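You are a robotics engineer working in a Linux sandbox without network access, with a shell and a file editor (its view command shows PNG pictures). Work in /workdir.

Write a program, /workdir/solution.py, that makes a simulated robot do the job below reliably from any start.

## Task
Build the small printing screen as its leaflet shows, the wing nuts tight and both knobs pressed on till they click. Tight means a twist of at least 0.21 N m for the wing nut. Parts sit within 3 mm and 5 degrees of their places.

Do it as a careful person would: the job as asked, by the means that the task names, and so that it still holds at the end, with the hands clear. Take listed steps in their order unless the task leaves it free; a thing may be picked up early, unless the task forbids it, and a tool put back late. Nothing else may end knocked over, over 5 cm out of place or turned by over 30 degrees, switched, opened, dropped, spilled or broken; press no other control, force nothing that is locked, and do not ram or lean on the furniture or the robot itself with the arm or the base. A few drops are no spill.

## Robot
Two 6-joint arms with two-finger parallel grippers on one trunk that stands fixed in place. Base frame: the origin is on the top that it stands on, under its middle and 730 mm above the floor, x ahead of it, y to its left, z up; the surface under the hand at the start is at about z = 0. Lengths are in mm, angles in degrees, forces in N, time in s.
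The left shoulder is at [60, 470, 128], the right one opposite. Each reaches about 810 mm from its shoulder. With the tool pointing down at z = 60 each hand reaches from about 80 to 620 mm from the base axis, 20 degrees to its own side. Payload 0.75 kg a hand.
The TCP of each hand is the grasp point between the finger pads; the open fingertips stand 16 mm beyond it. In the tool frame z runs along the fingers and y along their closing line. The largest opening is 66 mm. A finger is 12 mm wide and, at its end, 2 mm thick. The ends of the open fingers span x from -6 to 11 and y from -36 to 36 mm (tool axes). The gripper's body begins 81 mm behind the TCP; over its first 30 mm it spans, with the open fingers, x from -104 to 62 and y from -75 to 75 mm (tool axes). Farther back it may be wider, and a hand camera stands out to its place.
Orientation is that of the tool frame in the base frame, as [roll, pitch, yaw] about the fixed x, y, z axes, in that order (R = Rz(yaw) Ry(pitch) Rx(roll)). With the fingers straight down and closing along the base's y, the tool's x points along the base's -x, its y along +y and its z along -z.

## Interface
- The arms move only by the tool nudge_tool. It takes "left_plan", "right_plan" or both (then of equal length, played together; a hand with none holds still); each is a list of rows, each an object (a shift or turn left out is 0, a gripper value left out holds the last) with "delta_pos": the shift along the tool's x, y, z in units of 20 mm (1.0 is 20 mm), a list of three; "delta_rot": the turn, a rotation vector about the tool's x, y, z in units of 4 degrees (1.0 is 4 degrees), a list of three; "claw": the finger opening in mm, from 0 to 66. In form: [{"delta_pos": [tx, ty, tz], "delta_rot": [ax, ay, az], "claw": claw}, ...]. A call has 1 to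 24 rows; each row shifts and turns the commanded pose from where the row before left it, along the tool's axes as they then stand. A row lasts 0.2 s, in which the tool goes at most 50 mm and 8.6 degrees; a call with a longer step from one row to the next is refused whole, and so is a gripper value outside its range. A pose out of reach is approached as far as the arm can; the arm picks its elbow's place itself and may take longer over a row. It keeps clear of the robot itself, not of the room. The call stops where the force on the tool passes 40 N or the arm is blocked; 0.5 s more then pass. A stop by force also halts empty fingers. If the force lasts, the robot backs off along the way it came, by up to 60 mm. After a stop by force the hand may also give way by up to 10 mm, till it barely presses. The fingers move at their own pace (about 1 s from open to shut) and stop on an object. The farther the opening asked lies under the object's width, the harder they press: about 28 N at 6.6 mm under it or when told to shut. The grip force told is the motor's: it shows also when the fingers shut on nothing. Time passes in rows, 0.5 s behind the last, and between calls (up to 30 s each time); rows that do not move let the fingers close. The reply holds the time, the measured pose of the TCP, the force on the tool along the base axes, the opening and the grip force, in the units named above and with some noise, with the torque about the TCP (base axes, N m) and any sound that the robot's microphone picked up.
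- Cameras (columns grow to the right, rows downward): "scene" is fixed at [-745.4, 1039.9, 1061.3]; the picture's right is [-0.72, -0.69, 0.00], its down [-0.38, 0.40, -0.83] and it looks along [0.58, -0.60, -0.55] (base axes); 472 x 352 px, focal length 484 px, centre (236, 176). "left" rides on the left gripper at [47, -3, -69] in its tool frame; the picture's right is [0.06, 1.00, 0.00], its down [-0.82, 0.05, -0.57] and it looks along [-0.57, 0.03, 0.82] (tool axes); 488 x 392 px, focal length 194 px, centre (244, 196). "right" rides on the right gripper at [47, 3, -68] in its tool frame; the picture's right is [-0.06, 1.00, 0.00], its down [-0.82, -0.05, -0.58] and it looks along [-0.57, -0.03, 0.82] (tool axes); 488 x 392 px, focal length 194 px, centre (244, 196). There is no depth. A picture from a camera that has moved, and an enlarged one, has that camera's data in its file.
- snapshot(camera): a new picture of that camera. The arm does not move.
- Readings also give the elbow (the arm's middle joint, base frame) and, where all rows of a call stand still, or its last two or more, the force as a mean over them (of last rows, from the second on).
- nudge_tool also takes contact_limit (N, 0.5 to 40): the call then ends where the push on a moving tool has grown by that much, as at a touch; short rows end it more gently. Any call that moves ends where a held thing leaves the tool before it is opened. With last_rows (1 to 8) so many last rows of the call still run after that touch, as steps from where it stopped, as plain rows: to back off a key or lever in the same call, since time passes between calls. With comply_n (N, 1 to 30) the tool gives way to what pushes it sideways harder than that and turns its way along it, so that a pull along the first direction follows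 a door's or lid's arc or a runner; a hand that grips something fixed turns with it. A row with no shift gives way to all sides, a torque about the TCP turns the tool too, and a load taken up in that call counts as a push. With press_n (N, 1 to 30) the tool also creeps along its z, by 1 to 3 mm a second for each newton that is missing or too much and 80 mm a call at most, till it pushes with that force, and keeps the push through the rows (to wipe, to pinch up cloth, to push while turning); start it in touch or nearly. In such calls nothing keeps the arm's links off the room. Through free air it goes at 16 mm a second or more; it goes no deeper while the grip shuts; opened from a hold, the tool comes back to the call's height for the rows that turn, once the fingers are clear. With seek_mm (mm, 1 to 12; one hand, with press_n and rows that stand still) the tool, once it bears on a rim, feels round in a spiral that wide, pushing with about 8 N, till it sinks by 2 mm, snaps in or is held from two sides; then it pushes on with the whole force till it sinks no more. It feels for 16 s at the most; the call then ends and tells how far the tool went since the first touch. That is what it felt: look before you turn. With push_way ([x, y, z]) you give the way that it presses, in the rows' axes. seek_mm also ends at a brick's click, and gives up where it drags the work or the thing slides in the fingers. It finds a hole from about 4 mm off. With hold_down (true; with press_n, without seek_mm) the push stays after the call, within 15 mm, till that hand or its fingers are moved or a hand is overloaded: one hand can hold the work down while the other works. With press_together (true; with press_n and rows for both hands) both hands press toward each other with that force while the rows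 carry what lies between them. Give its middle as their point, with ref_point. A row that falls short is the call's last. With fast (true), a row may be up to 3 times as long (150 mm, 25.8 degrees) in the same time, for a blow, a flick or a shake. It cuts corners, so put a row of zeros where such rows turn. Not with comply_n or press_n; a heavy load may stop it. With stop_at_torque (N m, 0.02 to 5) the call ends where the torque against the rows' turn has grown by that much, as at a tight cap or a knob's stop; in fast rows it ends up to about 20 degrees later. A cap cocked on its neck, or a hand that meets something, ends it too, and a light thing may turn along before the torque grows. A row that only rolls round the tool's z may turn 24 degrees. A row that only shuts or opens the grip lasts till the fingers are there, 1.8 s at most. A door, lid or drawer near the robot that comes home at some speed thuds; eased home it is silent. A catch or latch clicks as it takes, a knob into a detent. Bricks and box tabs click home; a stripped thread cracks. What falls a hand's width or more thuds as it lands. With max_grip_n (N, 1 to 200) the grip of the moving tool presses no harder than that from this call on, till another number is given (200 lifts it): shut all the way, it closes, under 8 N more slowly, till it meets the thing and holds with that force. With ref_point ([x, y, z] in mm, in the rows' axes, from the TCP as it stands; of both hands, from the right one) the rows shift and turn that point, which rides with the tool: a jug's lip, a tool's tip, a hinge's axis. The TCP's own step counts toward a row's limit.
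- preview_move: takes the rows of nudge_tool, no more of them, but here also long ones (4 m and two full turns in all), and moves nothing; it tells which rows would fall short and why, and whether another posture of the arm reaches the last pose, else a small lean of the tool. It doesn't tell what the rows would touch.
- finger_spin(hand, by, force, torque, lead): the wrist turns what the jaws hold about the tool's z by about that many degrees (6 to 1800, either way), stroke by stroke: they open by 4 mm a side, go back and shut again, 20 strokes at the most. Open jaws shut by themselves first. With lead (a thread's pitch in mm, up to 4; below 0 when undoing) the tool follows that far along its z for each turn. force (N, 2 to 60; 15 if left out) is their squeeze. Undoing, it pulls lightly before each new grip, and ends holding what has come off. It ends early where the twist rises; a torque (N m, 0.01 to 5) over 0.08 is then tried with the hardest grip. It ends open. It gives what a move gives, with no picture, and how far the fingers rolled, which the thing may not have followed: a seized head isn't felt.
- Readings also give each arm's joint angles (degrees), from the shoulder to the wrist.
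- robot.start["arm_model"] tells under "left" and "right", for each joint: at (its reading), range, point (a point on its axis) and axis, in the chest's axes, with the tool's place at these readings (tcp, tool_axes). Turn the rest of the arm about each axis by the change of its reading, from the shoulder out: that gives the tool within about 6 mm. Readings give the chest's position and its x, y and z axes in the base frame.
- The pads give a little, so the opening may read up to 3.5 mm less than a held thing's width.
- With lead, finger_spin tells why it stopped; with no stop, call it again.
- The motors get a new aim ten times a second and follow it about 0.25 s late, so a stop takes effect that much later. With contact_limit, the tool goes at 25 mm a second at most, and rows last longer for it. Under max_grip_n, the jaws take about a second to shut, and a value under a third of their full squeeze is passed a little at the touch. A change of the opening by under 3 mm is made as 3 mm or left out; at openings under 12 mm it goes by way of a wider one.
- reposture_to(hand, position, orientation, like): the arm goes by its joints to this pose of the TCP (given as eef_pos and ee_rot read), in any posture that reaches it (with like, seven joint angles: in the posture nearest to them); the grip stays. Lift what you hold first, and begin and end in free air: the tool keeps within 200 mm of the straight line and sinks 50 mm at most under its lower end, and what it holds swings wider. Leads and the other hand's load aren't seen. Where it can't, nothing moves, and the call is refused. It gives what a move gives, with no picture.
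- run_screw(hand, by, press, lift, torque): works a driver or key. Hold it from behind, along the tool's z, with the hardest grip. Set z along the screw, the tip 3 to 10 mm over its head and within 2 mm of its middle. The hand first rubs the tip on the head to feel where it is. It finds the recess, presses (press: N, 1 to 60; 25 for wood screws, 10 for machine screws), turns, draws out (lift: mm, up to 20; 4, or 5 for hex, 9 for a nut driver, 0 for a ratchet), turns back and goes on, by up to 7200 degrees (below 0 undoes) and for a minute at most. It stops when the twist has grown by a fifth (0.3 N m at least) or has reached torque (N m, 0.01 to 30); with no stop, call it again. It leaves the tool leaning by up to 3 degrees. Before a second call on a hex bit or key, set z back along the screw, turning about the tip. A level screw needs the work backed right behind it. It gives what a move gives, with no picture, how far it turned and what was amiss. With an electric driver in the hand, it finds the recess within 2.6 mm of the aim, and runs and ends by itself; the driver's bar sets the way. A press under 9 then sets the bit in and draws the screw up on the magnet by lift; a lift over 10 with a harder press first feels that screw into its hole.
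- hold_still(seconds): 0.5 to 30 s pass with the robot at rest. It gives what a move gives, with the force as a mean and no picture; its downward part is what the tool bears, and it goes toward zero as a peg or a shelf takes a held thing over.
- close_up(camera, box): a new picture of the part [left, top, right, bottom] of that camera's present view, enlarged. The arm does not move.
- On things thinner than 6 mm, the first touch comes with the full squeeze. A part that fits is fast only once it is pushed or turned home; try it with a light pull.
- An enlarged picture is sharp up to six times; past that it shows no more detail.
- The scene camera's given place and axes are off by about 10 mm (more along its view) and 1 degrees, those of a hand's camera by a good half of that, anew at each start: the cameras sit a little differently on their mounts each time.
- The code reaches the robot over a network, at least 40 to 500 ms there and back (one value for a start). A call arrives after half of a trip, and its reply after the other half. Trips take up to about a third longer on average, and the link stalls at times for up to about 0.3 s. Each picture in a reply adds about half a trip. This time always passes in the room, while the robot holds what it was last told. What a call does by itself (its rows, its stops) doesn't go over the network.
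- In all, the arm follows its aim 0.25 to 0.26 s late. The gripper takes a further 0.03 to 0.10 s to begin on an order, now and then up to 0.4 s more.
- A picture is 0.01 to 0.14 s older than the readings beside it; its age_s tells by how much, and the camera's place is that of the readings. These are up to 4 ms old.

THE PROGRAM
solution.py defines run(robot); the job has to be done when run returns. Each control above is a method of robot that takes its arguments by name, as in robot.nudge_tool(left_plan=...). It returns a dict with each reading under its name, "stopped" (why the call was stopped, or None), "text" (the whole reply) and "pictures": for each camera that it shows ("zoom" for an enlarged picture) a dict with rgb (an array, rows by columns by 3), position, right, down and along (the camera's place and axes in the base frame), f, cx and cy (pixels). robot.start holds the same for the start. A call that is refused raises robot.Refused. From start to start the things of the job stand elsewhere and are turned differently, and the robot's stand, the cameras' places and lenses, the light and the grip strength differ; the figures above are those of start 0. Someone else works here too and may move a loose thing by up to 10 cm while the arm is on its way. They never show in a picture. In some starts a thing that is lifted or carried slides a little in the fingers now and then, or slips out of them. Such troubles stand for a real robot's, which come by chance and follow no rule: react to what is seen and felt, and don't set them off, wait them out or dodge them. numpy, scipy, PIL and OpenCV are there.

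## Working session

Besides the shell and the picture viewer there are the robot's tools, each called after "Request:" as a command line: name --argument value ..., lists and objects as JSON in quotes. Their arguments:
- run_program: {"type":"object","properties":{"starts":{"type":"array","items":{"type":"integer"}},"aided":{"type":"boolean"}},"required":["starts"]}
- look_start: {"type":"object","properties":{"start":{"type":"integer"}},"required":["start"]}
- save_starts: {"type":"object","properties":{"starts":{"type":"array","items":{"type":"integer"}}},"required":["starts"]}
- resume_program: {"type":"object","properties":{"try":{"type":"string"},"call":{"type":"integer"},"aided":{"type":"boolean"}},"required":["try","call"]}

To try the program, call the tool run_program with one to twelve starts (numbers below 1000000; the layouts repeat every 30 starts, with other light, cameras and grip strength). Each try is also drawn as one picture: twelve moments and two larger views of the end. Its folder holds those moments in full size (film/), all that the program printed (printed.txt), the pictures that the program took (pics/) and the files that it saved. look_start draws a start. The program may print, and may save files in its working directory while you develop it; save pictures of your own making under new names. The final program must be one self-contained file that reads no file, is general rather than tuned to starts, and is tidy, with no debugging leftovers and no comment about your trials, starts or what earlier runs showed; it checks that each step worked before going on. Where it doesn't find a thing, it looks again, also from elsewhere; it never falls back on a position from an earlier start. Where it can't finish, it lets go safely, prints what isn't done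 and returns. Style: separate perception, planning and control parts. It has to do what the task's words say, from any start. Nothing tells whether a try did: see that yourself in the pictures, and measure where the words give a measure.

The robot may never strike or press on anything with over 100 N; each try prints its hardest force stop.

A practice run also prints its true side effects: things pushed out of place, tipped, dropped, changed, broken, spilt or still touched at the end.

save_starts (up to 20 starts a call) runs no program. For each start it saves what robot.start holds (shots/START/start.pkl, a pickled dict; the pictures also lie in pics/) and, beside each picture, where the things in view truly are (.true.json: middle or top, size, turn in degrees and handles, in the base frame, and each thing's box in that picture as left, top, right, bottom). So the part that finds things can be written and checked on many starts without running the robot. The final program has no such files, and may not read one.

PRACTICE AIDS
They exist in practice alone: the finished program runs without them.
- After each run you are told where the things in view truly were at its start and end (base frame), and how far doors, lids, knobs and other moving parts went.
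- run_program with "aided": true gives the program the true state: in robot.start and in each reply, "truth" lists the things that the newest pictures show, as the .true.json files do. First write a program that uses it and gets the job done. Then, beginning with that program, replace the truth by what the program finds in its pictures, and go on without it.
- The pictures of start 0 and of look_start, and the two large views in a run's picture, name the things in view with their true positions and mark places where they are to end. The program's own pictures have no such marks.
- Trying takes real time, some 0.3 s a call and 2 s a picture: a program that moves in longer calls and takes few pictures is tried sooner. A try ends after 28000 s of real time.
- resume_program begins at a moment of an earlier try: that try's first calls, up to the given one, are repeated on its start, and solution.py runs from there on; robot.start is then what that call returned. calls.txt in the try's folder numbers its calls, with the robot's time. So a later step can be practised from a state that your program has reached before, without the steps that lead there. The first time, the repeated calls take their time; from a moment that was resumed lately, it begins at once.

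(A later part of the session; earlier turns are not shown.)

```bash
cd /workdir; cat > dev/fitarm.py <<'EOF'
import sys
sys.path.insert(0,'dev')
from vis0 import *
from scipy.optimize import least_squares
out=pickle.load(open('dev/fits.pkl','rb'))
def se3(x): return T_of(Rot.from_rotvec(x[:3],degrees=True).as_matrix(),x[3:6])
def grav(side,q):
    p,R,O,A=fk(side,q,True)
    pts=[(O[1]*.3+O[2]*.7,.8,1),((O[2]+O[3])/2,.85,2),(O[3]+R[:,2]*85,.8,5)]
    return np.array([sum(np.cross(c-O[j],[0,0,-9.81*m])@A[j] for c,m,l in pts if l>=j)/1000 for j in range(6)])
groups=dict(off=(6,3.),grav=(6,1.),cam=(6,np.r_[1,1,1,6,6,6.]),base=(6,np.r_[.3,.3,1,2,2,.5]),gain=(6,.02),link=(3,2.),tool=(6,np.r_[3,3,3,5,5,5.]),sin=(12,1.))
def model(side,q,g,Tm,P):
    qq=q+P['off']+P['grav']*g+P['gain']*(q-[0,20,80,0,80,0])+P['sin'][:6]*np.sin(np.radians(q))+P['sin'][6:]*np.cos(np.radians(q))
    p,R,O,A=fk(side,qq,True)
    p=p+P['link'][0]*(O[2]-O[1])/305+P['link'][1]*(O[3]-O[2])/300
    S=T_of(np.eye(3),shoulder(side)*[1,1,0])
    return S@se3(P['base'])@np.linalg.inv(S)@T_of(R,p)@Tm@se3(P['cam'])
def run(s,side,use,verbose=True):
    D=[r for r in out[s] if r['side']==side and r['fr']>.97 and r['tag'] in('rand','base') and np.sqrt(np.trace(r['C'][:3,:3]))*.3<np.radians(.25)]
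    for r in D:
        st=r['st'];Tr=T_of(R_of(st[side+'_ee_rot']),st[side+'_eef_pos'])
        q=ik(side,Tr[:3,3],Tr[:3,:3]); r['q']=q if q is not None and q[2]>30 else qread(side,st)
        r['g']=grav(side,r['q']); r['Tm']=np.linalg.inv(Tr)@r['Tcam']
    Tm=np.mean([r['Tm'] for r in D],0)
    def unp(x):
        P={k:np.zeros(n) for k,(n,_) in groups.items()};i=3
        for k in use: n,sg=groups[k];P[k]=x[i:i+n]*sg;i+=n
        return P
    def res(x,raw=False):
        P=unp(x);E=[]
        for r in D:
            Tw=r['Tw']@se3([0,0,x[0]*.3,x[1]*.3,x[2]*.3,0])
            T=np.linalg.inv(model(side,r['q'],r['g'],Tm,P))@Tw
            d=np.linalg.inv(r['Tcp'])@T
            E.append(np.r_[Rot.from_matrix(d[:3,:3]).as_rotvec(degrees=True),d[:3,3]])
        E=np.array(E)
        return E if raw else np.r_[(E/[.1,.1,.1,.3,.3,.3]).ravel(),x]
    x=least_squares(res,np.zeros(3+sum(groups[k][0] for k in use)),loss='soft_l1').x
    E=res(x,True);P=unp(x)
    print(s,side,len(D),'+'.join(use),'rms',np.sqrt((E**2).mean(0)))
    if verbose: print('     ',{k:np.round(P[k],3 if k=='gain' else 2).tolist() for k in use})
if __name__=='__main__':
  for s in (0,1):
    for side in ('right','left'):
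        run(s,side,['off','cam'],False); run(s,side,['off','cam','grav']); run(s,side,['off','cam','grav','base'],False); run(s,side,['off','cam','grav','gain'],False); run(s,side,['off','cam','grav','gain','base','link','sin'],False)
EOF
python3 -W ignore dev/fitarm.py
```

```text
0 right 30 off+cam rms [0.2  0.14 0.08 0.26 0.32 0.6 ]
0 right 30 off+cam+grav rms [0.2  0.15 0.08 0.27 0.32 0.51]
      {'off': [0.07, 0.01, -1.01, -0.22, 0.8, -3.13], 'cam': [-0.33, 0.41, -0.11, 3.53, -2.16, -5.0], 'grav': [0.0, 0.02, 0.18, -0.25, 0.03, 0.0]}
0 right 30 off+cam+grav+base rms [0.18 0.13 0.08 0.3  0.33 0.45]
0 right 30 off+cam+grav+gain rms [0.21 0.14 0.07 0.2  0.32 0.43]
0 right 30 off+cam+grav+gain+base+link+sin rms [0.18 0.13 0.07 0.19 0.32 0.37]
0 left 19 off+cam rms [0.27 0.26 0.07 0.45 0.43 0.47]
0 left 19 off+cam+grav rms [0.23 0.27 0.07 0.41 0.43 0.39]
      {'off': [0.32, -0.08, 0.73, -2.42, -1.14, -1.01], 'cam': [0.67, 0.37, 0.19, -2.91, -1.71, -1.08], 'grav': [-0.0, 0.0, -0.19, -0.47, 0.34, 0.0]}
0 left 19 off+cam+grav+base rms [0.22 0.21 0.07 0.28 0.52 0.37]
0 left 19 off+cam+grav+gain rms [0.24 0.27 0.07 0.19 0.35 0.29]
0 left 19 off+cam+grav+gain+base+link+sin rms [0.18 0.16 0.07 0.19 0.33 0.34]
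1 right 30 off+cam rms [0.26 0.42 0.14 0.73 0.75 0.82]
1 right 30 off+cam+grav rms [0.26 0.4  0.14 0.78 0.69 0.74]
      {'off': [1.47, 1.63, -0.2, -5.01, 0.72, 2.29], 'cam': [-0.24, -0.31, 0.14, -4.31, -0.75, 2.49], 'grav': [0.0, -0.06, -0.18, -1.16, 0.12, 0.0]}
1 right 30 off+cam+grav+base rms [0.2  0.21 0.1  0.51 0.37 0.33]
1 right 30 off+cam+grav+gain rms [0.25 0.37 0.15 0.78 0.72 0.73]
1 right 30 off+cam+grav+gain+base+link+sin rms [0.18 0.21 0.1  0.48 0.34 0.32]
1 left 31 off+cam rms [0.36 0.49 0.11 1.86 1.32 2.55]
1 left 31 off+cam+grav rms [0.36 0.48 0.11 1.84 1.33 2.53]
      {'off': [-0.5, 0.26, -0.65, -0.26, -0.85, 1.65], 'cam': [0.16, 0.02, 0.19, 1.1, 3.17, 6.82], 'grav': [0.0, -0.01, 0.07, -0.44, 0.48, 0.0]}
1 left 31 off+cam+grav+base rms [0.36 0.48 0.1  1.85 1.34 2.52]
1 left 31 off+cam+grav+gain rms [0.36 0.49 0.1  1.85 1.3  2.53]
1 left 31 off+cam+grav+gain+base+link+sin rms [0.36 0.48 0.1  1.85 1.28 2.49]
```

```bash
cd /workdir; cat >> dev/lib0.py <<'EOF'
def jac(side,q):
    p,R,O,A=fk(side,q,True)
    return np.array([np.r_[np.cross(a,p-o)*np.pi/180,a] for o,a in zip(O,A)]).T
def qmeas(side,st):
    q=qread(side,st); p,R=fk(side,q)
    e=np.r_[np.array(st[side+'_eef_pos'])-p,Rot.from_matrix(R_of(st[side+'_ee_rot'])@R.T).as_rotvec(degrees=True)]
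    W=1/np.array([.08,.08,.08,.04,.04,.04]); J=jac(side,q)*W[:,None]
    return q+np.linalg.solve(J.T@J+np.eye(6)/.04**2,J.T@(W*e))
EOF
cat dev/lib0.py > solution.py; cat >> solution.py <<'EOF'
import pickle
def run(robot):
    st=dict(robot.start); L=Arm(robot,'left',st); A=Arm(robot,'right',st)
    log=[]; rng=np.random.default_rng(1)
    def step(q,wait=1):
        P0=(A.cp,A.cR); P1=fk('right',q)
        rows=A.rows(*P1,step=40,astep=8,frm=P0)+[{}]*wait
        A.send(rows); A.cp,A.cR=P1
        return qmeas('right',st)
    for k,p0 in enumerate([[330.,-100,110],[420,-60,110],[260,-260,110]]):
        R=Rz(20)@DOWN
        r=robot.reposture_to(hand='right',position=p0,orientation=list(rpy_of(R)),like=st['right_joint angles']); st.update(r)
        if k==0: print(r['text'])
        A.cp,A.cR=np.array(p0,float),R
        q0=ik('right',A.cp,R); q=qmeas('right',st); qc=q0.copy()
        lead=np.array([[.22,.5,.6,.35,.1,.35],[-.22,-1.25,-.4,-.35,-.45,-.35]])
        for n in range(45):
            s=rng.choice([-1,1],6); mag=np.exp(rng.uniform(np.log(.03),np.log(1.2),6))
            qc=q+s*mag+np.where(s>0,lead[0],lead[1])
            qn=step(qc,wait=2)
            qh=qn
            if n%3==0: st.update(robot.hold_still(seconds=2)); qh=qmeas('right',st)
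            log.append(dict(k=k,q=q,qc=qc,qn=qn,qh=qh,s=s,mag=mag,F=st['right_contact_force'],M=st['right_moment']))
            q=qh
    pickle.dump(log,open('log.pkl','wb'))
EOF
```

```text
(no output)
```

Request:
run_program --starts '[0,5]'

```text
start 0: the program ran to its end; ended at 284 s after 183 calls; force stops 3, the hardest at 52 N; side effects: none; picture: runs/010_start0/film.png
truly, at the start (base frame, mm): stencil panel middle [302.0, 39.0, 15.0], turned -86.0 degrees; long frame bar middle [410.0, 227.0, 10.0], turned 0.0 degrees; short frame bar middle [203.0, -177.0, 16.0], turned 25.0 degrees; long frame bar middle [355.0, 299.0, 10.0], turned 2.0 degrees; short frame bar middle [498.0, -103.0, 16.0], turned 93.0 degrees; washer middle [257.0, 419.0, 18.0], turned -126.0 degrees; washer middle [349.0, 426.0, 18.0], turned -126.0 degrees; washer middle [314.0, 378.0, 18.0], turned -126.0 degrees; lifting knob middle [287.0, -350.0, 15.0], turned 67.0 degrees; lifting knob middle [447.0, -238.0, 15.0], turned -149.0 degrees; wing nut middle [398.0, -145.0, 7.0], turned 154.0 degrees; wing nut middle [415.0, -447.0, 7.0], turned 91.0 degrees; wing nut middle [341.0, -263.0, 7.0], turned -162.0 degrees; washer rest middle [303.0, 422.0, 9.0], turned -126.0 degrees; screen leaflet middle [661.0, 40.0, 133.0], turned -88.0 degrees; can middle [450.0, 568.0, 68.0], turned -90.0 degrees
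truly, at the end (base frame, mm): stencil panel middle [302.0, 39.0, 15.0], turned -86.0 degrees; long frame bar middle [410.0, 227.0, 10.0], turned 0.0 degrees; short frame bar middle [190.0, -184.0, 16.0], turned 23.0 degrees; long frame bar middle [355.0, 299.0, 10.0], turned 2.0 degrees; short frame bar middle [498.0, -103.0, 16.0], turned 93.0 degrees; washer middle [257.0, 419.0, 18.0], turned -126.0 degrees; washer middle [349.0, 426.0, 18.0], turned -126.0 degrees; washer middle [314.0, 378.0, 18.0], turned -126.0 degrees; lifting knob middle [282.0, -360.0, 15.0], turned 30.0 degrees; lifting knob middle [447.0, -238.0, 15.0], turned -149.0 degrees; wing nut middle [398.0, -145.0, 7.0], turned 154.0 degrees; wing nut middle [338.0, -269.0, 7.0], turned -138.0 degrees; washer rest middle [303.0, 422.0, 9.0], turned -126.0 degrees; screen leaflet middle [661.0, 40.0, 133.0], turned -88.0 degrees; can middle [450.0, 568.0, 68.0], turned -90.0 degrees
clock: 1.1
left_eef_pos: [367.9, 196.5, 205.7]
left_ee_rot: [179.5, -0.6, 179.8]
left_contact_force: [-1.3, 0.0, -1.2]
left_moment: [-0.02, -0.09, 0.0]
left_finger_gap: 66.0
left_finger_force: 0.1
left_joint angles: [41.6, 10.8, 0.0, 80.3, 0.1, 89.7, 41.3]
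left_elbow: [146.1, 393.9, 412.0]
right_eef_pos: [329.0, -100.7, 108.2]
right_ee_rot: [-179.6, -0.5, -160.4]
right_contact_force: [0.0, 1.0, 2.4]
right_moment: [-0.11, 0.14, 0.01]
right_finger_gap: 66.0
right_finger_force: 0.1
right_joint angles: [54.0, 22.2, 0.0, 82.3, 0.0, 76.1, 34.3]
right_elbow: [159.2, -334.0, 383.1]
chest position: [-0.1, 0.0, 127.9]
chest axes: [[1.0, 0.0, 0.0], [0.0, 1.0, 0.0], [0.0, 0.0, 1.0]]
STOP stopped in row 5 (right hand): the force on the tool passed its limit at 44 N (the readings are from after the stop); the commanded pose is now the measured one
STOP stopped in row 4 (right hand): the force on the tool passed its limit at 52 N (the readings are from after the stop); the commanded pose is now the measured one
STOP stopped in row 4 (right hand): the arm was blocked; the commanded pose is now the measured one

start 5: the program ran to its end; ended at 297 s after 183 calls; force stops 0; side effects: none; picture: runs/010_start5/film.png
truly, at the start (base frame, mm): stencil panel middle [246.0, 80.0, 15.0], turned 179.0 degrees; long frame bar middle [372.0, 258.0, 10.0], turned 6.0 degrees; short frame bar middle [316.0, -112.0, 16.0], turned 179.0 degrees; long frame bar middle [469.0, 41.0, 10.0], turned -91.0 degrees; short frame bar middle [423.0, -212.0, 16.0], turned 159.0 degrees; washer middle [231.0, 442.0, 18.0], turned -92.0 degrees; washer middle [229.0, 382.0, 18.0], turned -92.0 degrees; washer middle [301.0, 439.0, 18.0], turned -92.0 degrees; washer middle [299.0, 379.0, 18.0], turned -92.0 degrees; lifting knob middle [362.0, -407.0, 15.0], turned 61.0 degrees; lifting knob middle [578.0, -390.0, 15.0], turned 39.0 degrees; wing nut middle [344.0, -317.0, 7.0], turned -7.0 degrees; wing nut middle [247.0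, -267.0, 7.0], turned -127.0 degrees; wing nut middle [559.0, -245.0, 7.0], turned 127.0 degrees; screen leaflet middle [650.0, 45.0, 133.0], turned -93.0 degrees; washer rest middle [265.0, 410.0, 9.0], turned -92.0 degrees
truly, at the end (base frame, mm): stencil panel middle [246.0, 80.0, 15.0], turned 179.0 degrees; long frame bar middle [372.0, 258.0, 10.0], turned 6.0 degrees; short frame bar middle [324.0, -112.0, 16.0], turned 176.0 degrees; long frame bar middle [469.0, 41.0, 10.0], turned -91.0 degrees; short frame bar middle [423.0, -212.0, 16.0], turned 159.0 degrees; washer middle [231.0, 442.0, 18.0], turned -92.0 degrees; washer middle [229.0, 382.0, 18.0], turned -92.0 degrees; washer middle [301.0, 439.0, 18.0], turned -92.0 degrees; washer middle [299.0, 379.0, 18.0], turned -92.0 degrees; lifting knob middle [578.0, -390.0, 15.0], turned 39.0 degrees; wing nut middle [344.0, -317.0, 7.0], turned -7.0 degrees; wing nut middle [247.0, -267.0, 7.0], turned -127.0 degrees; screen leaflet middle [650.0, 45.0, 133.0], turned -93.0 degrees; washer rest middle [265.0, 410.0, 9.0], turned -92.0 degrees
clock: 1.2
left_eef_pos: [332.3, 117.9, 206.1]
left_ee_rot: [179.3, -0.6, 179.7]
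left_contact_force: [-3.3, 3.3, -1.5]
left_moment: [-0.18, -0.09, 0.03]
left_finger_gap: 65.9
left_finger_force: 0.1
left_joint angles: [52.3, 17.8, 0.0, 70.2, 0.1, 93.0, 52.0]
left_elbow: [151.0, 352.8, 394.9]
right_eef_pos: [329.6, -101.1, 108.0]
right_ee_rot: [-179.7, -0.5, -160.2]
right_contact_force: [1.0, 0.3, 2.3]
right_moment: [-0.08, 0.13, 0.01]
right_finger_gap: 65.9
right_finger_force: 0.1
right_joint angles: [53.8, 22.2, 0.0, 82.3, 0.1, 76.0, 34.0]
right_elbow: [160.1, -334.0, 383.0]
chest position: [-0.0, 0.0, 128.0]
chest axes: [[1.0, 0.0, 0.0], [0.0, 1.0, 0.0], [0.0, 0.0, 1.0]]
```

```bash
cd /workdir; cat > /tmp/t.py <<'EOF'
import pickle,sys
sys.path.insert(0,'dev')
from lib0 import *
from plot import plot
import cv2
ims=[]
for s in (0,5):
    log=pickle.load(open(f'runs/010_start{s}/log.pkl','rb'))
    pan=[]
    for j in range(6):
        ss=[]
        for k in range(3):
            D=[e for e in log if e['k']==k]
            ss.append((np.array([e['qc'][j]-e['q'][j] for e in D]),np.array([e['qc'][j]-e['qn'][j] for e in D])))
        pan.append((f'q{j+1}: lag after vs cmd-q before',ss))
    plot(pan,'/tmp/a.png',w=700,h=170); ims.append(cv2.imread('/tmp/a.png'))
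    print('creep',np.sqrt(np.mean([(e['qh']-e['qn'])**2 for e in log[::3]],0)))
cv2.imwrite('/tmp/a.png',np.hstack(ims))
EOF
python3 /tmp/t.py
```

```text
creep [0.04 0.04 0.06 0.05 0.09 0.13]
creep [0.05 0.05 0.08 0.05 0.08 0.08]
```

View /tmp/a.png

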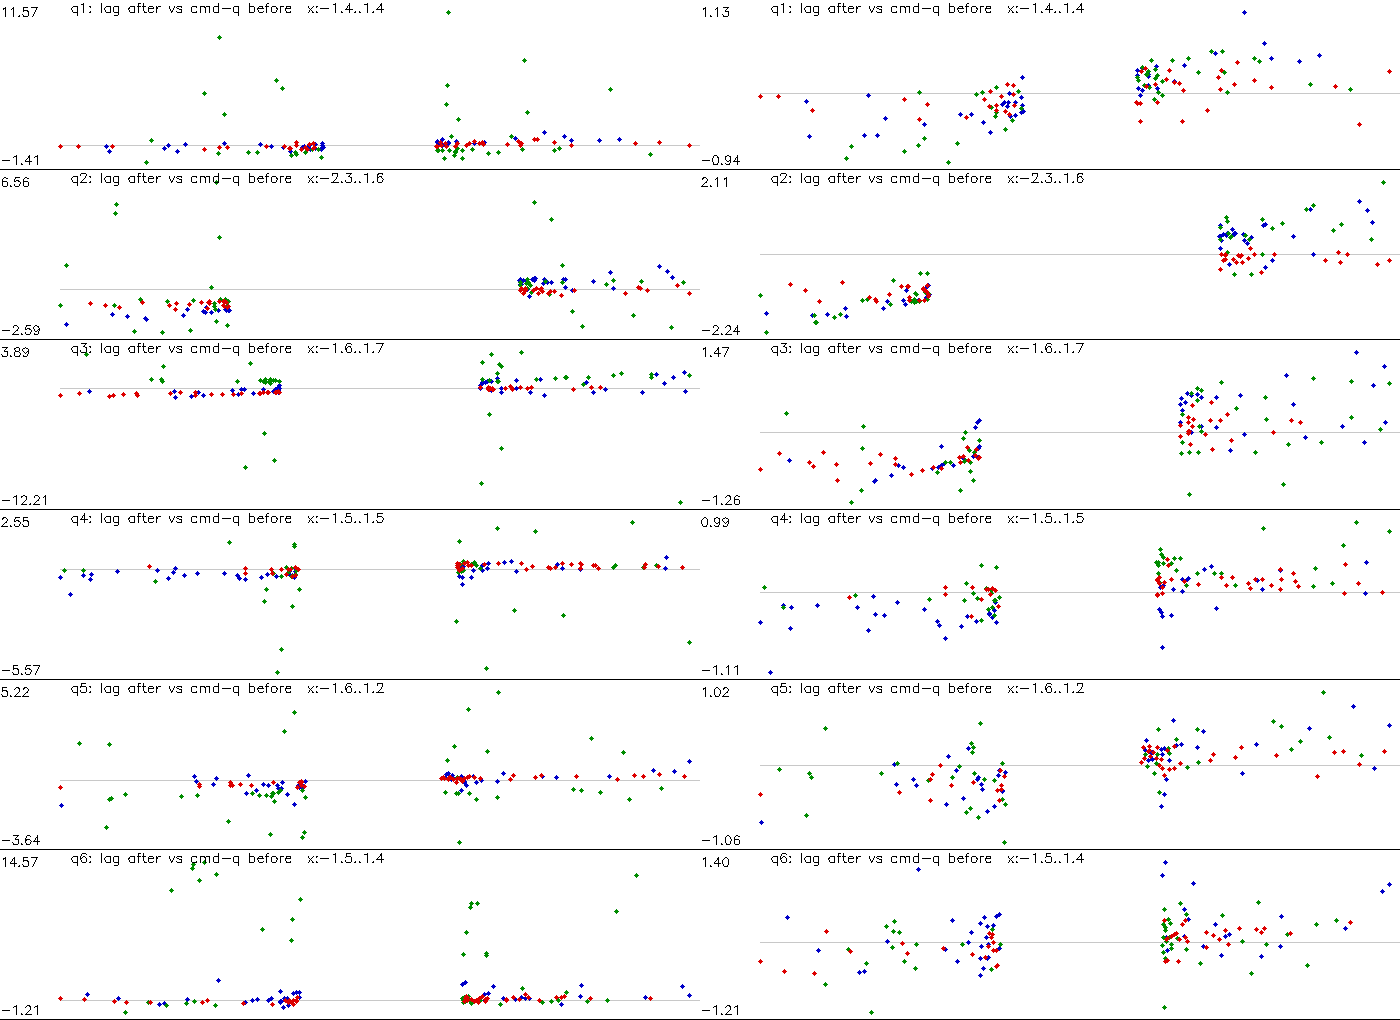

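```bash
cd /workdir; cat > /tmp/t.py <<'EOF'
import pickle,sys
sys.path.insert(0,'dev')
from lib0 import *
from plot import plot
import cv2
log=pickle.load(open(f'runs/010_start5/log.pkl','rb'))
def tau(q,F,M):
    J=jac('right',q); return (J[:3].T*180/np.pi/1000)@F+J[3:].T@M
lag=np.array([e['qc']-e['qh'] for e in log]); T=np.array([-tau(e['qh'],e['F'],e['M']) for e in log]); z=[fk('right',e['qh'])[0][2] for e in log]
mv=np.array([e['qn']-e['q'] for e in log]); want=np.array([e['s']*e['mag'] for e in log])
plot([(f'q{j+1} lag, torque/k, moved',[lag[:,j],T[:,j]/np.std(T[:,j])*np.std(lag[:,j])]) for j in range(6)]+[('z',[z])],'/tmp/a.png',w=900,h=150);a=cv2.imread('/tmp/a.png')
plot([(f'q{j+1} torque vs lag',[(lag[k*45:k*45+45,j],T[k*45:k*45+45,j]) for k in range(3)]) for j in range(6)]+[('z',[z])],'/tmp/a.png',w=500,h=150);b=cv2.imread('/tmp/a.png')
cv2.imwrite('/tmp/a.png',np.hstack([a,b]))
EOF
python3 /tmp/t.py; head -20 runs/010_start5/calls.txt
```

```text
1 1.2 s reposture_to
2 2.5 s nudge_tool
3 5.1 s hold_still
4 6.4 s nudge_tool
5 7.7 s nudge_tool
6 8.9 s nudge_tool
7 11.6 s hold_still
8 12.9 s nudge_tool
9 14.2 s nudge_tool
10 15.4 s nudge_tool
11 18.1 s hold_still
12 19.3 s nudge_tool
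13 20.6 s nudge_tool
14 21.9 s nudge_tool
15 24.6 s hold_still
16 25.8 s nudge_tool
17 27.1 s nudge_tool
18 28.4 s nudge_tool
19 31.1 s hold_still
20 32.3 s nudge_tool
```

View /tmp/a.png

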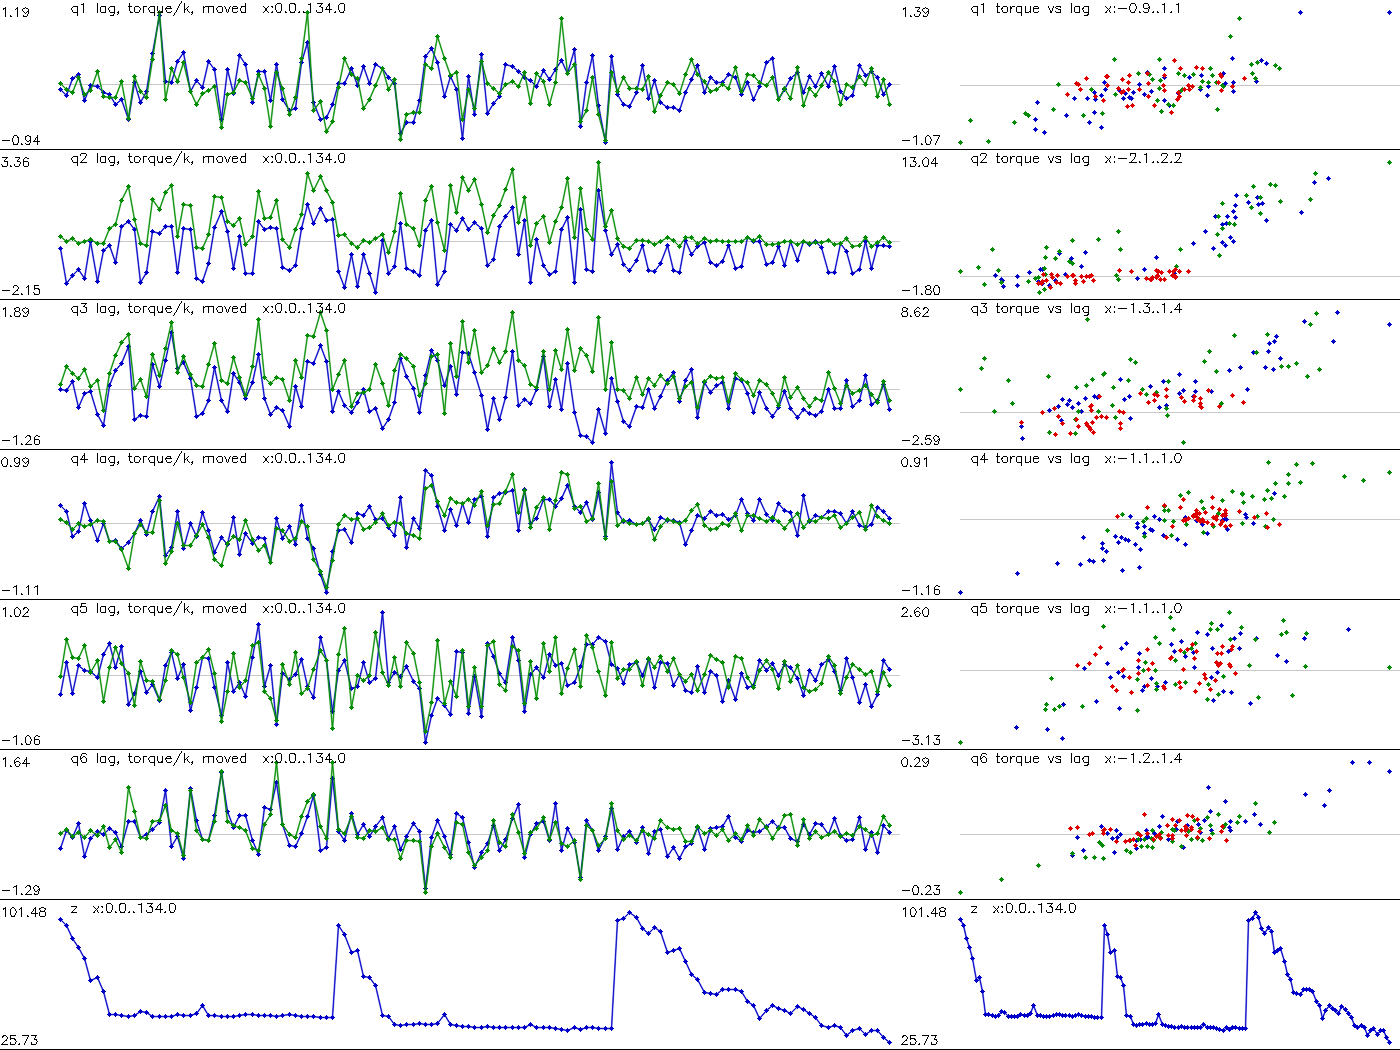

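```bash
cd /workdir; cat dev/lib0.py > solution.py; cat >> solution.py <<'EOF'
import pickle
def run(robot):
    st=dict(robot.start); L=Arm(robot,'left',st); A=Arm(robot,'right',st)
    log=[]; rng=np.random.default_rng(1)
    def step(q,wait=1):
        P0=(A.cp,A.cR); P1=fk('right',q)
        rows=A.rows(*P1,step=40,astep=8,frm=P0)+[{}]*wait
        A.send(rows); A.cp,A.cR=P1
        return qmeas('right',st)
    for k,p0 in enumerate([[330.,-100,130],[420,-60,130],[260,-260,130]]):
        R=Rz(20)@DOWN
        r=robot.reposture_to(hand='right',position=p0,orientation=list(rpy_of(R)),like=st['right_joint angles']); st.update(r)
        A.cp,A.cR=np.array(p0,float),R
        q0=ik('right',A.cp,R); q=qmeas('right',st); qc=q0.copy()
        lead=np.array([[.15,.1,.3,.2,.0,.2],[-.15,-.9,-.3,-.2,-.3,-.2]])
        for n in range(60):
            s=np.sign(q0-q+rng.uniform(-1,1,6)); mag=rng.uniform(-.15,.3,6)+rng.uniform(0,1,6)*(rng.uniform(0,1,6)<.3)
            qc=q+s*mag+np.where(s>0,lead[0],lead[1])
            qn=step(qc,wait=2)
            qh=qn
            if n%3==0: st.update(robot.hold_still(seconds=2)); qh=qmeas('right',st)
            log.append(dict(k=k,q=q,qc=qc,qn=qn,qh=qh,s=s,mag=mag,F=st['right_contact_force'],M=st['right_moment']))
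            q=qh
    pickle.dump(log,open('log.pkl','wb'))
EOF
```

```text
(no output)
```

Request:
run_program --starts '[0]'

```text
start 0: the program ran to its end; ended at 373 s after 243 calls; force stops 0; side effects: none; picture: runs/011_start0/film.png
truly, at the start (base frame, mm): stencil panel middle [302.0, 39.0, 15.0], turned -86.0 degrees; long frame bar middle [410.0, 227.0, 10.0], turned 0.0 degrees; short frame bar middle [203.0, -177.0, 16.0], turned 25.0 degrees; long frame bar middle [355.0, 299.0, 10.0], turned 2.0 degrees; short frame bar middle [498.0, -103.0, 16.0], turned 93.0 degrees; washer middle [257.0, 419.0, 18.0], turned -126.0 degrees; washer middle [349.0, 426.0, 18.0], turned -126.0 degrees; washer middle [314.0, 378.0, 18.0], turned -126.0 degrees; lifting knob middle [287.0, -350.0, 15.0], turned 67.0 degrees; lifting knob middle [447.0, -238.0, 15.0], turned -149.0 degrees; wing nut middle [398.0, -145.0, 7.0], turned 154.0 degrees; wing nut middle [415.0, -447.0, 7.0], turned 91.0 degrees; wing nut middle [341.0, -263.0, 7.0], turned -162.0 degrees; washer rest middle [303.0, 422.0, 9.0], turned -126.0 degrees; screen leaflet middle [661.0, 40.0, 133.0], turned -88.0 degrees; can middle [450.0, 568.0, 68.0], turned -90.0 degrees
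truly, at the end (base frame, mm): stencil panel middle [302.0, 39.0, 15.0], turned -86.0 degrees; long frame bar middle [410.0, 227.0, 10.0], turned 0.0 degrees; short frame bar middle [203.0, -177.0, 16.0], turned 25.0 degrees; long frame bar middle [355.0, 299.0, 10.0], turned 2.0 degrees; short frame bar middle [498.0, -103.0, 16.0], turned 93.0 degrees; washer middle [257.0, 419.0, 18.0], turned -126.0 degrees; washer middle [349.0, 426.0, 18.0], turned -126.0 degrees; washer middle [314.0, 378.0, 18.0], turned -126.0 degrees; lifting knob middle [287.0, -350.0, 15.0], turned 67.0 degrees; lifting knob middle [447.0, -238.0, 15.0], turned -149.0 degrees; wing nut middle [398.0, -145.0, 7.0], turned 154.0 degrees; wing nut middle [415.0, -447.0, 7.0], turned 91.0 degrees; wing nut middle [341.0, -263.0, 7.0], turned -162.0 degrees; washer rest middle [303.0, 422.0, 9.0], turned -126.0 degrees; screen leaflet middle [661.0, 40.0, 133.0], turned -88.0 degrees; can middle [450.0, 568.0, 68.0], turned -90.0 degrees
```

```bash
cd /workdir; cat > /tmp/t.py <<'EOF'
import pickle,sys
sys.path.insert(0,'dev')
from lib0 import *
from plot import plot
import cv2
ims=[]
log=pickle.load(open(f'runs/011_start0/log.pkl','rb'))
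for w in (0,1):
    pan=[]
    for j in range(6):
        ss=[]
        for k in range(3):
            D=[e for e in log if e['k']==k]
            if w==0: ss.append((np.array([e['qc'][j]-e['q'][j] for e in D]),np.array([e['qn'][j]-e['q'][j] for e in D])))
            else: ss.append((np.array([e['qc'][j]-e['qn'][j] for e in D[::3]]),np.array([e['qh'][j]-e['qn'][j] for e in D[::3]])))
        pan.append((f'q{j+1}: '+('moved vs cmd-q before','creep vs lag')[w],ss))
    plot(pan,'/tmp/a.png',w=(900,450)[w],h=190); ims.append(cv2.imread('/tmp/a.png'))
cv2.imwrite('/tmp/a.png',np.hstack(ims))
EOF
python3 /tmp/t.py
```

```text
(no output)
```

View /tmp/a.png

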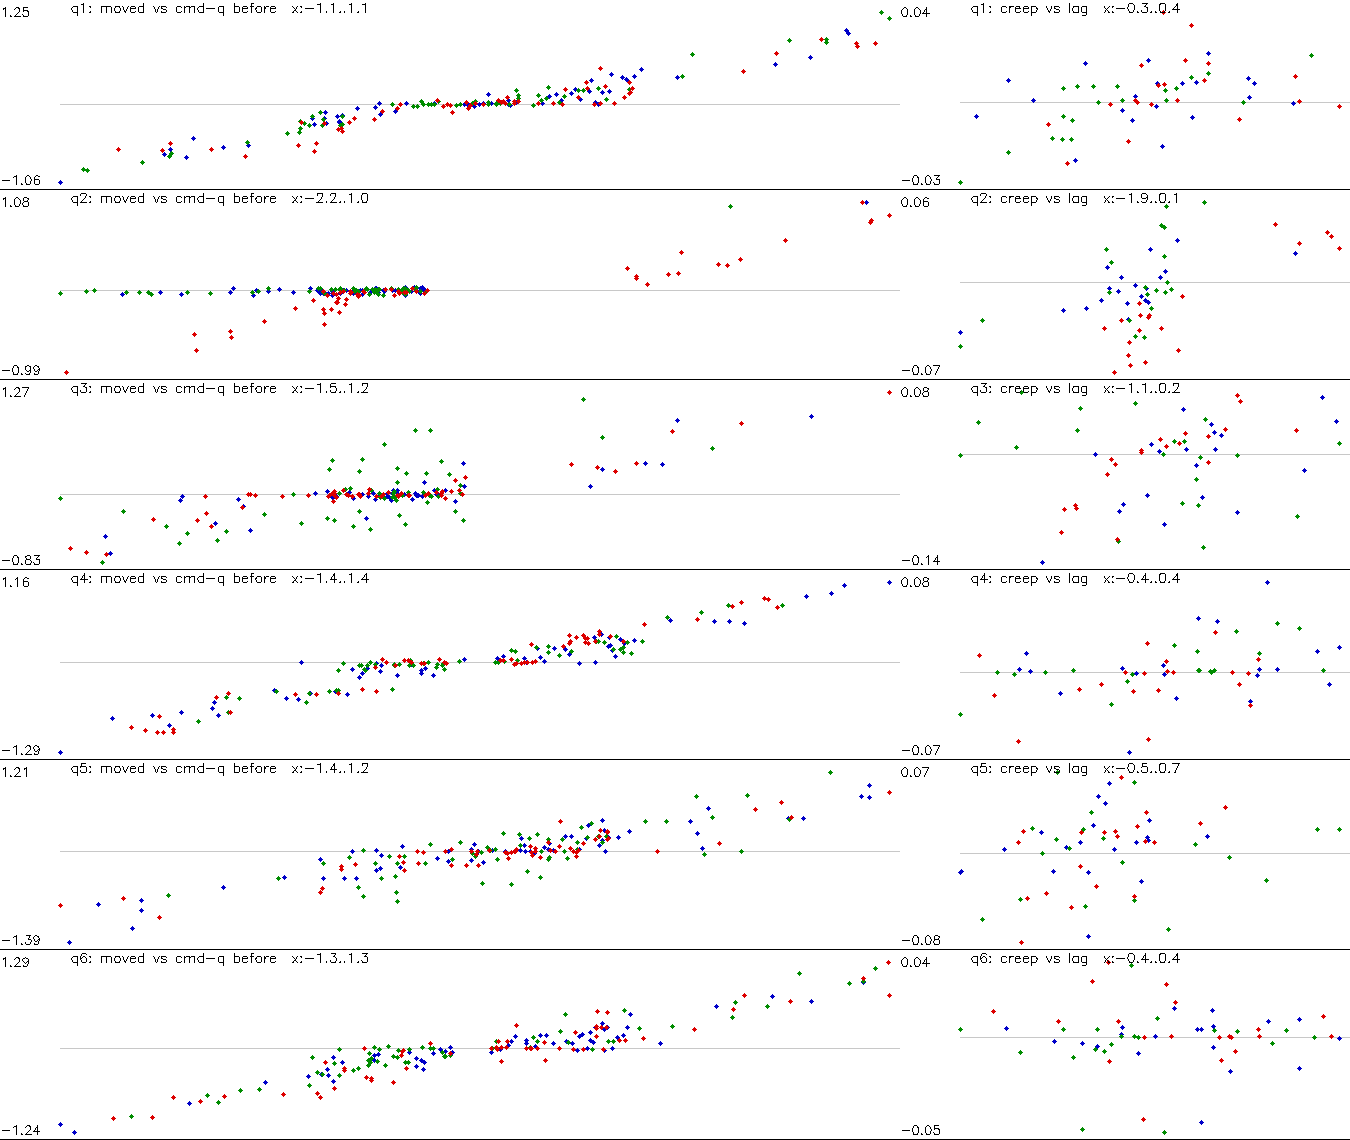

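```bash
cd /workdir; cat > /tmp/t.py <<'EOF'
import pickle,sys
sys.path.insert(0,'dev')
from lib0 import *
log=pickle.load(open(f'runs/011_start0/log.pkl','rb'))
for e in log[:14]+log[60:72]:
    print('lag0',e['qc']-e['q'],'moved',e['qn']-e['q'],'dp',np.round(fk('right',e['qc'])[0]-fk('right',e['qn'])[0],1),'F',e['F'])
EOF
python3 /tmp/t.py
```

```text
lag0 [-0.7   0.92 -0.4   0.52 -0.49 -0.29] moved [-0.47  1.08 -0.04  0.32 -0.41 -0.17] dp [2.1 0.8 3. ] F [0.2, 0.6, 1.6]
lag0 [ 0.23 -1.33 -0.43 -0.4  -0.43  0.46] moved [ 0.1   0.01 -0.02 -0.22  0.    0.17] dp [ 1.7  3.  12.9] F [-0.5, -0.3, -2.9]
lag0 [-0.36 -0.79  0.53  0.44 -1.38  0.26] moved [-0.2  -0.04  0.92  0.25 -1.39  0.07] dp [1.6 1.1 7.9] F [2.2, 1.9, 1.1]
lag0 [ 0.37 -1.21 -0.45 -0.33  0.57  0.15] moved [ 0.16  0.03  0.02 -0.04  0.27  0.18] dp [ 0.2  1.5 12.2] F [1.0, 1.2, -1.6]
lag0 [-0.39 -1.28 -0.51  0.2   0.09 -0.14] moved [-0.2  -0.03 -0.04  0.08  0.05 -0.21] dp [ 2.2  1.1 12.4] F [0.1, 0.9, -0.9]
lag0 [ 0.05 -0.84 -1.07 -0.19  0.59 -1.23] moved [-0.   -0.02 -0.02 -0.11  0.04 -1.24] dp [ 1.7  2.5 12. ] F [-0.3, -1.6, -2.1]
lag0 [ 0.43 -0.93 -0.28  0.43 -0.09  0.38] moved [ 0.33  0.    0.15  0.24 -0.17  0.24] dp [-0.1  2.4  9.7] F [0.2, 0.0, -0.2]
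lag0 [-0.17 -1.42 -0.16 -0.27  0.29  0.18] moved [-0.1  -0.    0.38 -0.18  0.    0.12] dp [ 1.8  0.9 14. ] F [2.6, 4.8, -0.7]
lag0 [ 0.92 -0.85 -0.4  -0.22  0.21  0.32] moved [ 0.63  0.   -0.02 -0.03  0.02  0.07] dp [-0.5  2.   8.8] F [1.1, 1.5, 0.6]
lag0 [-0.07 -0.98 -0.21 -0.37 -0.03  1.07] moved [ 0.   -0.03  0.05 -0.08 -0.    0.71] dp [2.2 0.3 8.9] F [0.6, 0.2, -0.5]
lag0 [-0.56 -0.79 -0.48 -0.34  0.12 -0.15] moved [-0.56 -0.01  0.01 -0.01  0.01 -0.18] dp [2.1 1.  8.7] F [-0.2, -0.6, -1.4]
lag0 [ 0.06 -0.92 -0.42  0.44  0.04 -0.09] moved [ 0.01  0.01 -0.    0.17  0.   -0.01] dp [0.1 2.4 9.6] F [-1.1, -1.5, -1.1]
lag0 [ 0.29 -1.18 -0.31 -0.89 -0.12  0.12] moved [ 0.14 -0.02 -0.01 -0.67  0.11  0.04] dp [ 1.1  2.2 10.7] F [0.4, -1.2, -0.4]
lag0 [ 0.4  -0.77 -0.25  0.16  0.36 -0.05] moved [ 0.41  0.    0.    0.01  0.3  -0.05] dp [0.3 1.2 7.4] F [1.1, 0.2, 0.6]
lag0 [-0.76  0.4  -0.16  0.45 -0.17  0.19] moved [-0.67  1.02 -0.32  0.38  0.13  0.02] dp [0.9 0.  5. ] F [-1.5, -1.4, 1.3]
lag0 [ 0.15 -1.04 -0.38 -0.5  -0.37  1.27] moved [ 0.11 -0.01  0.02 -0.42 -0.39  1.2 ] dp [ 0.9  1.1 12. ] F [-4.3, -5.7, -1.7]
lag0 [ 0.86 -2.04 -1.08  1.01  0.62 -0.3 ] moved [ 0.87  0.01 -0.6   0.83  0.51 -0.14] dp [ 0.3  1.3 22. ] F [0.6, 0.6, -2.3]
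lag0 [-0.98 -1.16 -0.18 -0.35 -0.34 -0.31] moved [-0.91 -0.03 -0.2  -0.03 -0.09 -0.25] dp [ 2.  -0.5 10.7] F [-5.2, -6.5, -2.5]
lag0 [ 0.09 -1.21  0.29 -0.93 -0.41 -0.36] moved [-0.   -0.01  0.71 -0.85 -0.41 -0.32] dp [ 0.5  1.5 13.6] F [0.6, 1.2, -0.3]
lag0 [ 0.13 -1.18 -0.24  0.23  0.21 -0.3 ] moved [-0.    0.02  0.06  0.23  0.36 -0.2 ] dp [ 0.2  2.1 13. ] F [-2.8, -4.1, -2.0]
lag0 [ 0.15 -0.83 -1.05  0.13  0.29  0.31] moved [ 0.07 -0.   -0.48  0.03  0.22  0.09] dp [ 0.3  2.  10.9] F [-5.7, -6.3, -2.3]
lag0 [-0.4  -0.79 -0.27 -0.19 -0.07 -0.26] moved [-0.29 -0.01 -0.01 -0.01  0.   -0.24] dp [ 2.  -0.3  8.7] F [1.0, 1.9, 1.4]
lag0 [ 0.23 -0.85  0.65  0.45 -1.07 -0.29] moved [ 0.22  0.02  0.58  0.19 -0.68  0.02] dp [0.1 1.6 7.9] F [2.0, 2.9, 2.7]
lag0 [ 0.15 -0.85 -0.95  0.08  0.48 -0.4 ] moved [ 0.19 -0.02 -0.56  0.02  0.45 -0.01] dp [ 0.9  0.8 10. ] F [3.4, 2.8, 0.9]
lag0 [-0.84 -0.86 -1.12 -0.28  0.11 -0.06] moved [-0.8  -0.03 -0.4  -0.03 -0.09 -0.1 ] dp [ 2.   0.4 11.7] F [4.3, 5.3, 2.5]
lag0 [ 0.32 -1.1   0.23 -0.56  0.04 -0.25] moved [ 0.19  0.02  1.18 -0.45 -0.32  0.03] dp [ 0.7  2.1 15.6] F [6.1, 6.4, 1.7]
```

```bash
cd /workdir; cat >> dev/lib0.py <<'EOF'
def grav(side,q):
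    p,R,O,A=fk(side,q,True)
    pts=[(O[1]*.3+O[2]*.7,.8,1),((O[2]+O[3])/2,.85,2),(O[3]+R[:,2]*85,.8,5)]
    return np.array([sum(np.cross(c-O[j],[0,0,-9.81*m])@A[j] for c,m,l in pts if l>=j)/1000 for j in range(6)])
EOF
cat dev/lib0.py > solution.py; cat >> solution.py <<'EOF'
import pickle
def run(robot):
    st=dict(robot.start); L=Arm(robot,'left',st); A=Arm(robot,'right',st)
    log=[]; rng=np.random.default_rng(1)
    P=[([330.,-100,130],Rz(20)@DOWN),([450,-90,130],Rz(60)@DOWN),([260,-260,130],DOWN),([380,-200,130],Rz(-30)@Ry(30)@DOWN),([400,-200,130],Rz(30)@Ry(-30)@DOWN)]
    for k,(p0,R) in enumerate(P):
        M=np.diag([1,-1,1.]); Q={}
        for arm in (A,L):
            p=np.array(p0,float);RR=R
            if arm is L: p=M@p+[0,60,0];RR=M@R@np.diag([1,-1,1.])
            st.update(robot.reposture_to(hand=arm.side,position=list(p),orientation=list(rpy_of(RR)),like=st[arm.side+'_joint angles']))
            arm.cp,arm.cR=p,RR; Q[arm]=ik(arm.side,p,RR)
        seq=[1]*5+[-1]*11+[1]*11+[-1]*5
        for s in seq:
            pl={}
            for arm in (A,L):
                Q[arm]=Q[arm]+s*np.array([.25,.45,-.4,.3,.3,.3]); P1=fk(arm.side,Q[arm])
                pl[arm.side+'_plan']=[dict(delta_pos=[x/2 for x in r['delta_pos']],delta_rot=[x/2 for x in r['delta_rot']]) for r in arm.rows(*P1)]*2; arm.cp,arm.cR=P1
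            st.update(robot.nudge_tool(**pl))
            for arm in (A,L): log.append(dict(k=k,side=arm.side,qc=Q[arm],q=qmeas(arm.side,st),F=st[arm.side+'_contact_force'],M=st[arm.side+'_moment']))
    pickle.dump(log,open('log.pkl','wb'))
EOF
```

```text
(no output)
```

Request:
run_program --starts '[0,7]'

```text
start 0: the program ran to its end; ended at 175 s after 170 calls; force stops 0; side effects: none; picture: runs/012_start0/film.png
truly, at the start (base frame, mm): stencil panel middle [302.0, 39.0, 15.0], turned -86.0 degrees; long frame bar middle [410.0, 227.0, 10.0], turned 0.0 degrees; short frame bar middle [203.0, -177.0, 16.0], turned 25.0 degrees; long frame bar middle [355.0, 299.0, 10.0], turned 2.0 degrees; short frame bar middle [498.0, -103.0, 16.0], turned 93.0 degrees; washer middle [257.0, 419.0, 18.0], turned -126.0 degrees; washer middle [349.0, 426.0, 18.0], turned -126.0 degrees; washer middle [314.0, 378.0, 18.0], turned -126.0 degrees; lifting knob middle [287.0, -350.0, 15.0], turned 67.0 degrees; lifting knob middle [447.0, -238.0, 15.0], turned -149.0 degrees; wing nut middle [398.0, -145.0, 7.0], turned 154.0 degrees; wing nut middle [415.0, -447.0, 7.0], turned 91.0 degrees; wing nut middle [341.0, -263.0, 7.0], turned -162.0 degrees; washer rest middle [303.0, 422.0, 9.0], turned -126.0 degrees; screen leaflet middle [661.0, 40.0, 133.0], turned -88.0 degrees; can middle [450.0, 568.0, 68.0], turned -90.0 degrees
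truly, at the end (base frame, mm): stencil panel middle [302.0, 39.0, 15.0], turned -86.0 degrees; long frame bar middle [410.0, 227.0, 10.0], turned 0.0 degrees; short frame bar middle [203.0, -177.0, 16.0], turned 25.0 degrees; long frame bar middle [355.0, 299.0, 10.0], turned 2.0 degrees; short frame bar middle [498.0, -103.0, 16.0], turned 93.0 degrees; washer middle [257.0, 419.0, 18.0], turned -126.0 degrees; washer middle [349.0, 426.0, 18.0], turned -126.0 degrees; washer middle [314.0, 378.0, 18.0], turned -126.0 degrees; lifting knob middle [287.0, -350.0, 15.0], turned 67.0 degrees; lifting knob middle [447.0, -238.0, 15.0], turned -149.0 degrees; wing nut middle [398.0, -145.0, 7.0], turned 154.0 degrees; wing nut middle [490.0, -345.0, 7.0], turned 163.0 degrees; washer rest middle [303.0, 422.0, 9.0], turned -126.0 degrees; can middle [450.0, 568.0, 68.0], turned -90.0 degrees; screen leaflet middle [661.0, 40.0, 133.0], turned -88.0 degrees; calico middle [298.0, 623.0, 1.0], its own corners [[214.0, 711.0, 1.0], [209.0, 544.0, 1.0], [376.0, 537.0, 1.0], [382.0, 704.0, 1.0]], 100% lying open

start 7: the program ran to its end; ended at 173 s after 170 calls; force stops 0; side effects: none; picture: runs/012_start7/film.png
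truly, at the start (base frame, mm): stencil panel middle [298.0, 8.0, 15.0], turned 158.0 degrees; long frame bar middle [271.0, 230.0, 10.0], turned -7.0 degrees; short frame bar middle [414.0, -190.0, 16.0], turned -2.0 degrees; long frame bar middle [515.0, 111.0, 10.0], turned -77.0 degrees; short frame bar middle [385.0, -245.0, 16.0], turned -2.0 degrees; washer middle [487.0, 421.0, 18.0], turned -117.0 degrees; washer middle [460.0, 367.0, 18.0], turned -117.0 degrees; washer middle [550.0, 389.0, 18.0], turned -117.0 degrees; washer middle [522.0, 335.0, 18.0], turned -117.0 degrees; lifting knob middle [194.0, -240.0, 15.0], turned -158.0 degrees; lifting knob middle [311.0, -482.0, 15.0], turned 72.0 degrees; wing nut middle [255.0, -323.0, 7.0], turned -94.0 degrees; wing nut middle [210.0, -290.0, 7.0], turned -26.0 degrees; wing nut middle [316.0, -381.0, 7.0], turned 73.0 degrees; screen leaflet middle [670.0, 29.0, 133.0], turned -90.0 degrees; washer rest middle [505.0, 378.0, 9.0], turned -117.0 degrees
truly, at the end (base frame, mm): stencil panel middle [298.0, 8.0, 15.0], turned 158.0 degrees; long frame bar middle [271.0, 230.0, 10.0], turned -7.0 degrees; short frame bar middle [414.0, -190.0, 16.0], turned -2.0 degrees; long frame bar middle [515.0, 111.0, 10.0], turned -77.0 degrees; short frame bar middle [385.0, -245.0, 16.0], turned -2.0 degrees; washer middle [487.0, 421.0, 18.0], turned -117.0 degrees; washer middle [460.0, 367.0, 18.0], turned -117.0 degrees; washer middle [550.0, 389.0, 18.0], turned -117.0 degrees; washer middle [522.0, 335.0, 18.0], turned -117.0 degrees; lifting knob middle [194.0, -240.0, 15.0], turned -158.0 degrees; lifting knob middle [311.0, -482.0, 15.0], turned 72.0 degrees; wing nut middle [518.0, -315.0,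 7.0], turned -121.0 degrees; wing nut middle [210.0, -290.0, 7.0], turned -26.0 degrees; washer rest middle [505.0, 378.0, 9.0], turned -117.0 degrees; glue can nozzle middle [450.0, 568.0, 147.0], slid to -0.0 (shut 0.0, open 3.0); can middle [450.0, 568.0, 68.0], turned -90.0 degrees
truly, parts that move: glue can nozzle slides from 0 (shut) to 3 (open) mm: -0 at the start, -0 to -0 on the way, -0 at the end
```

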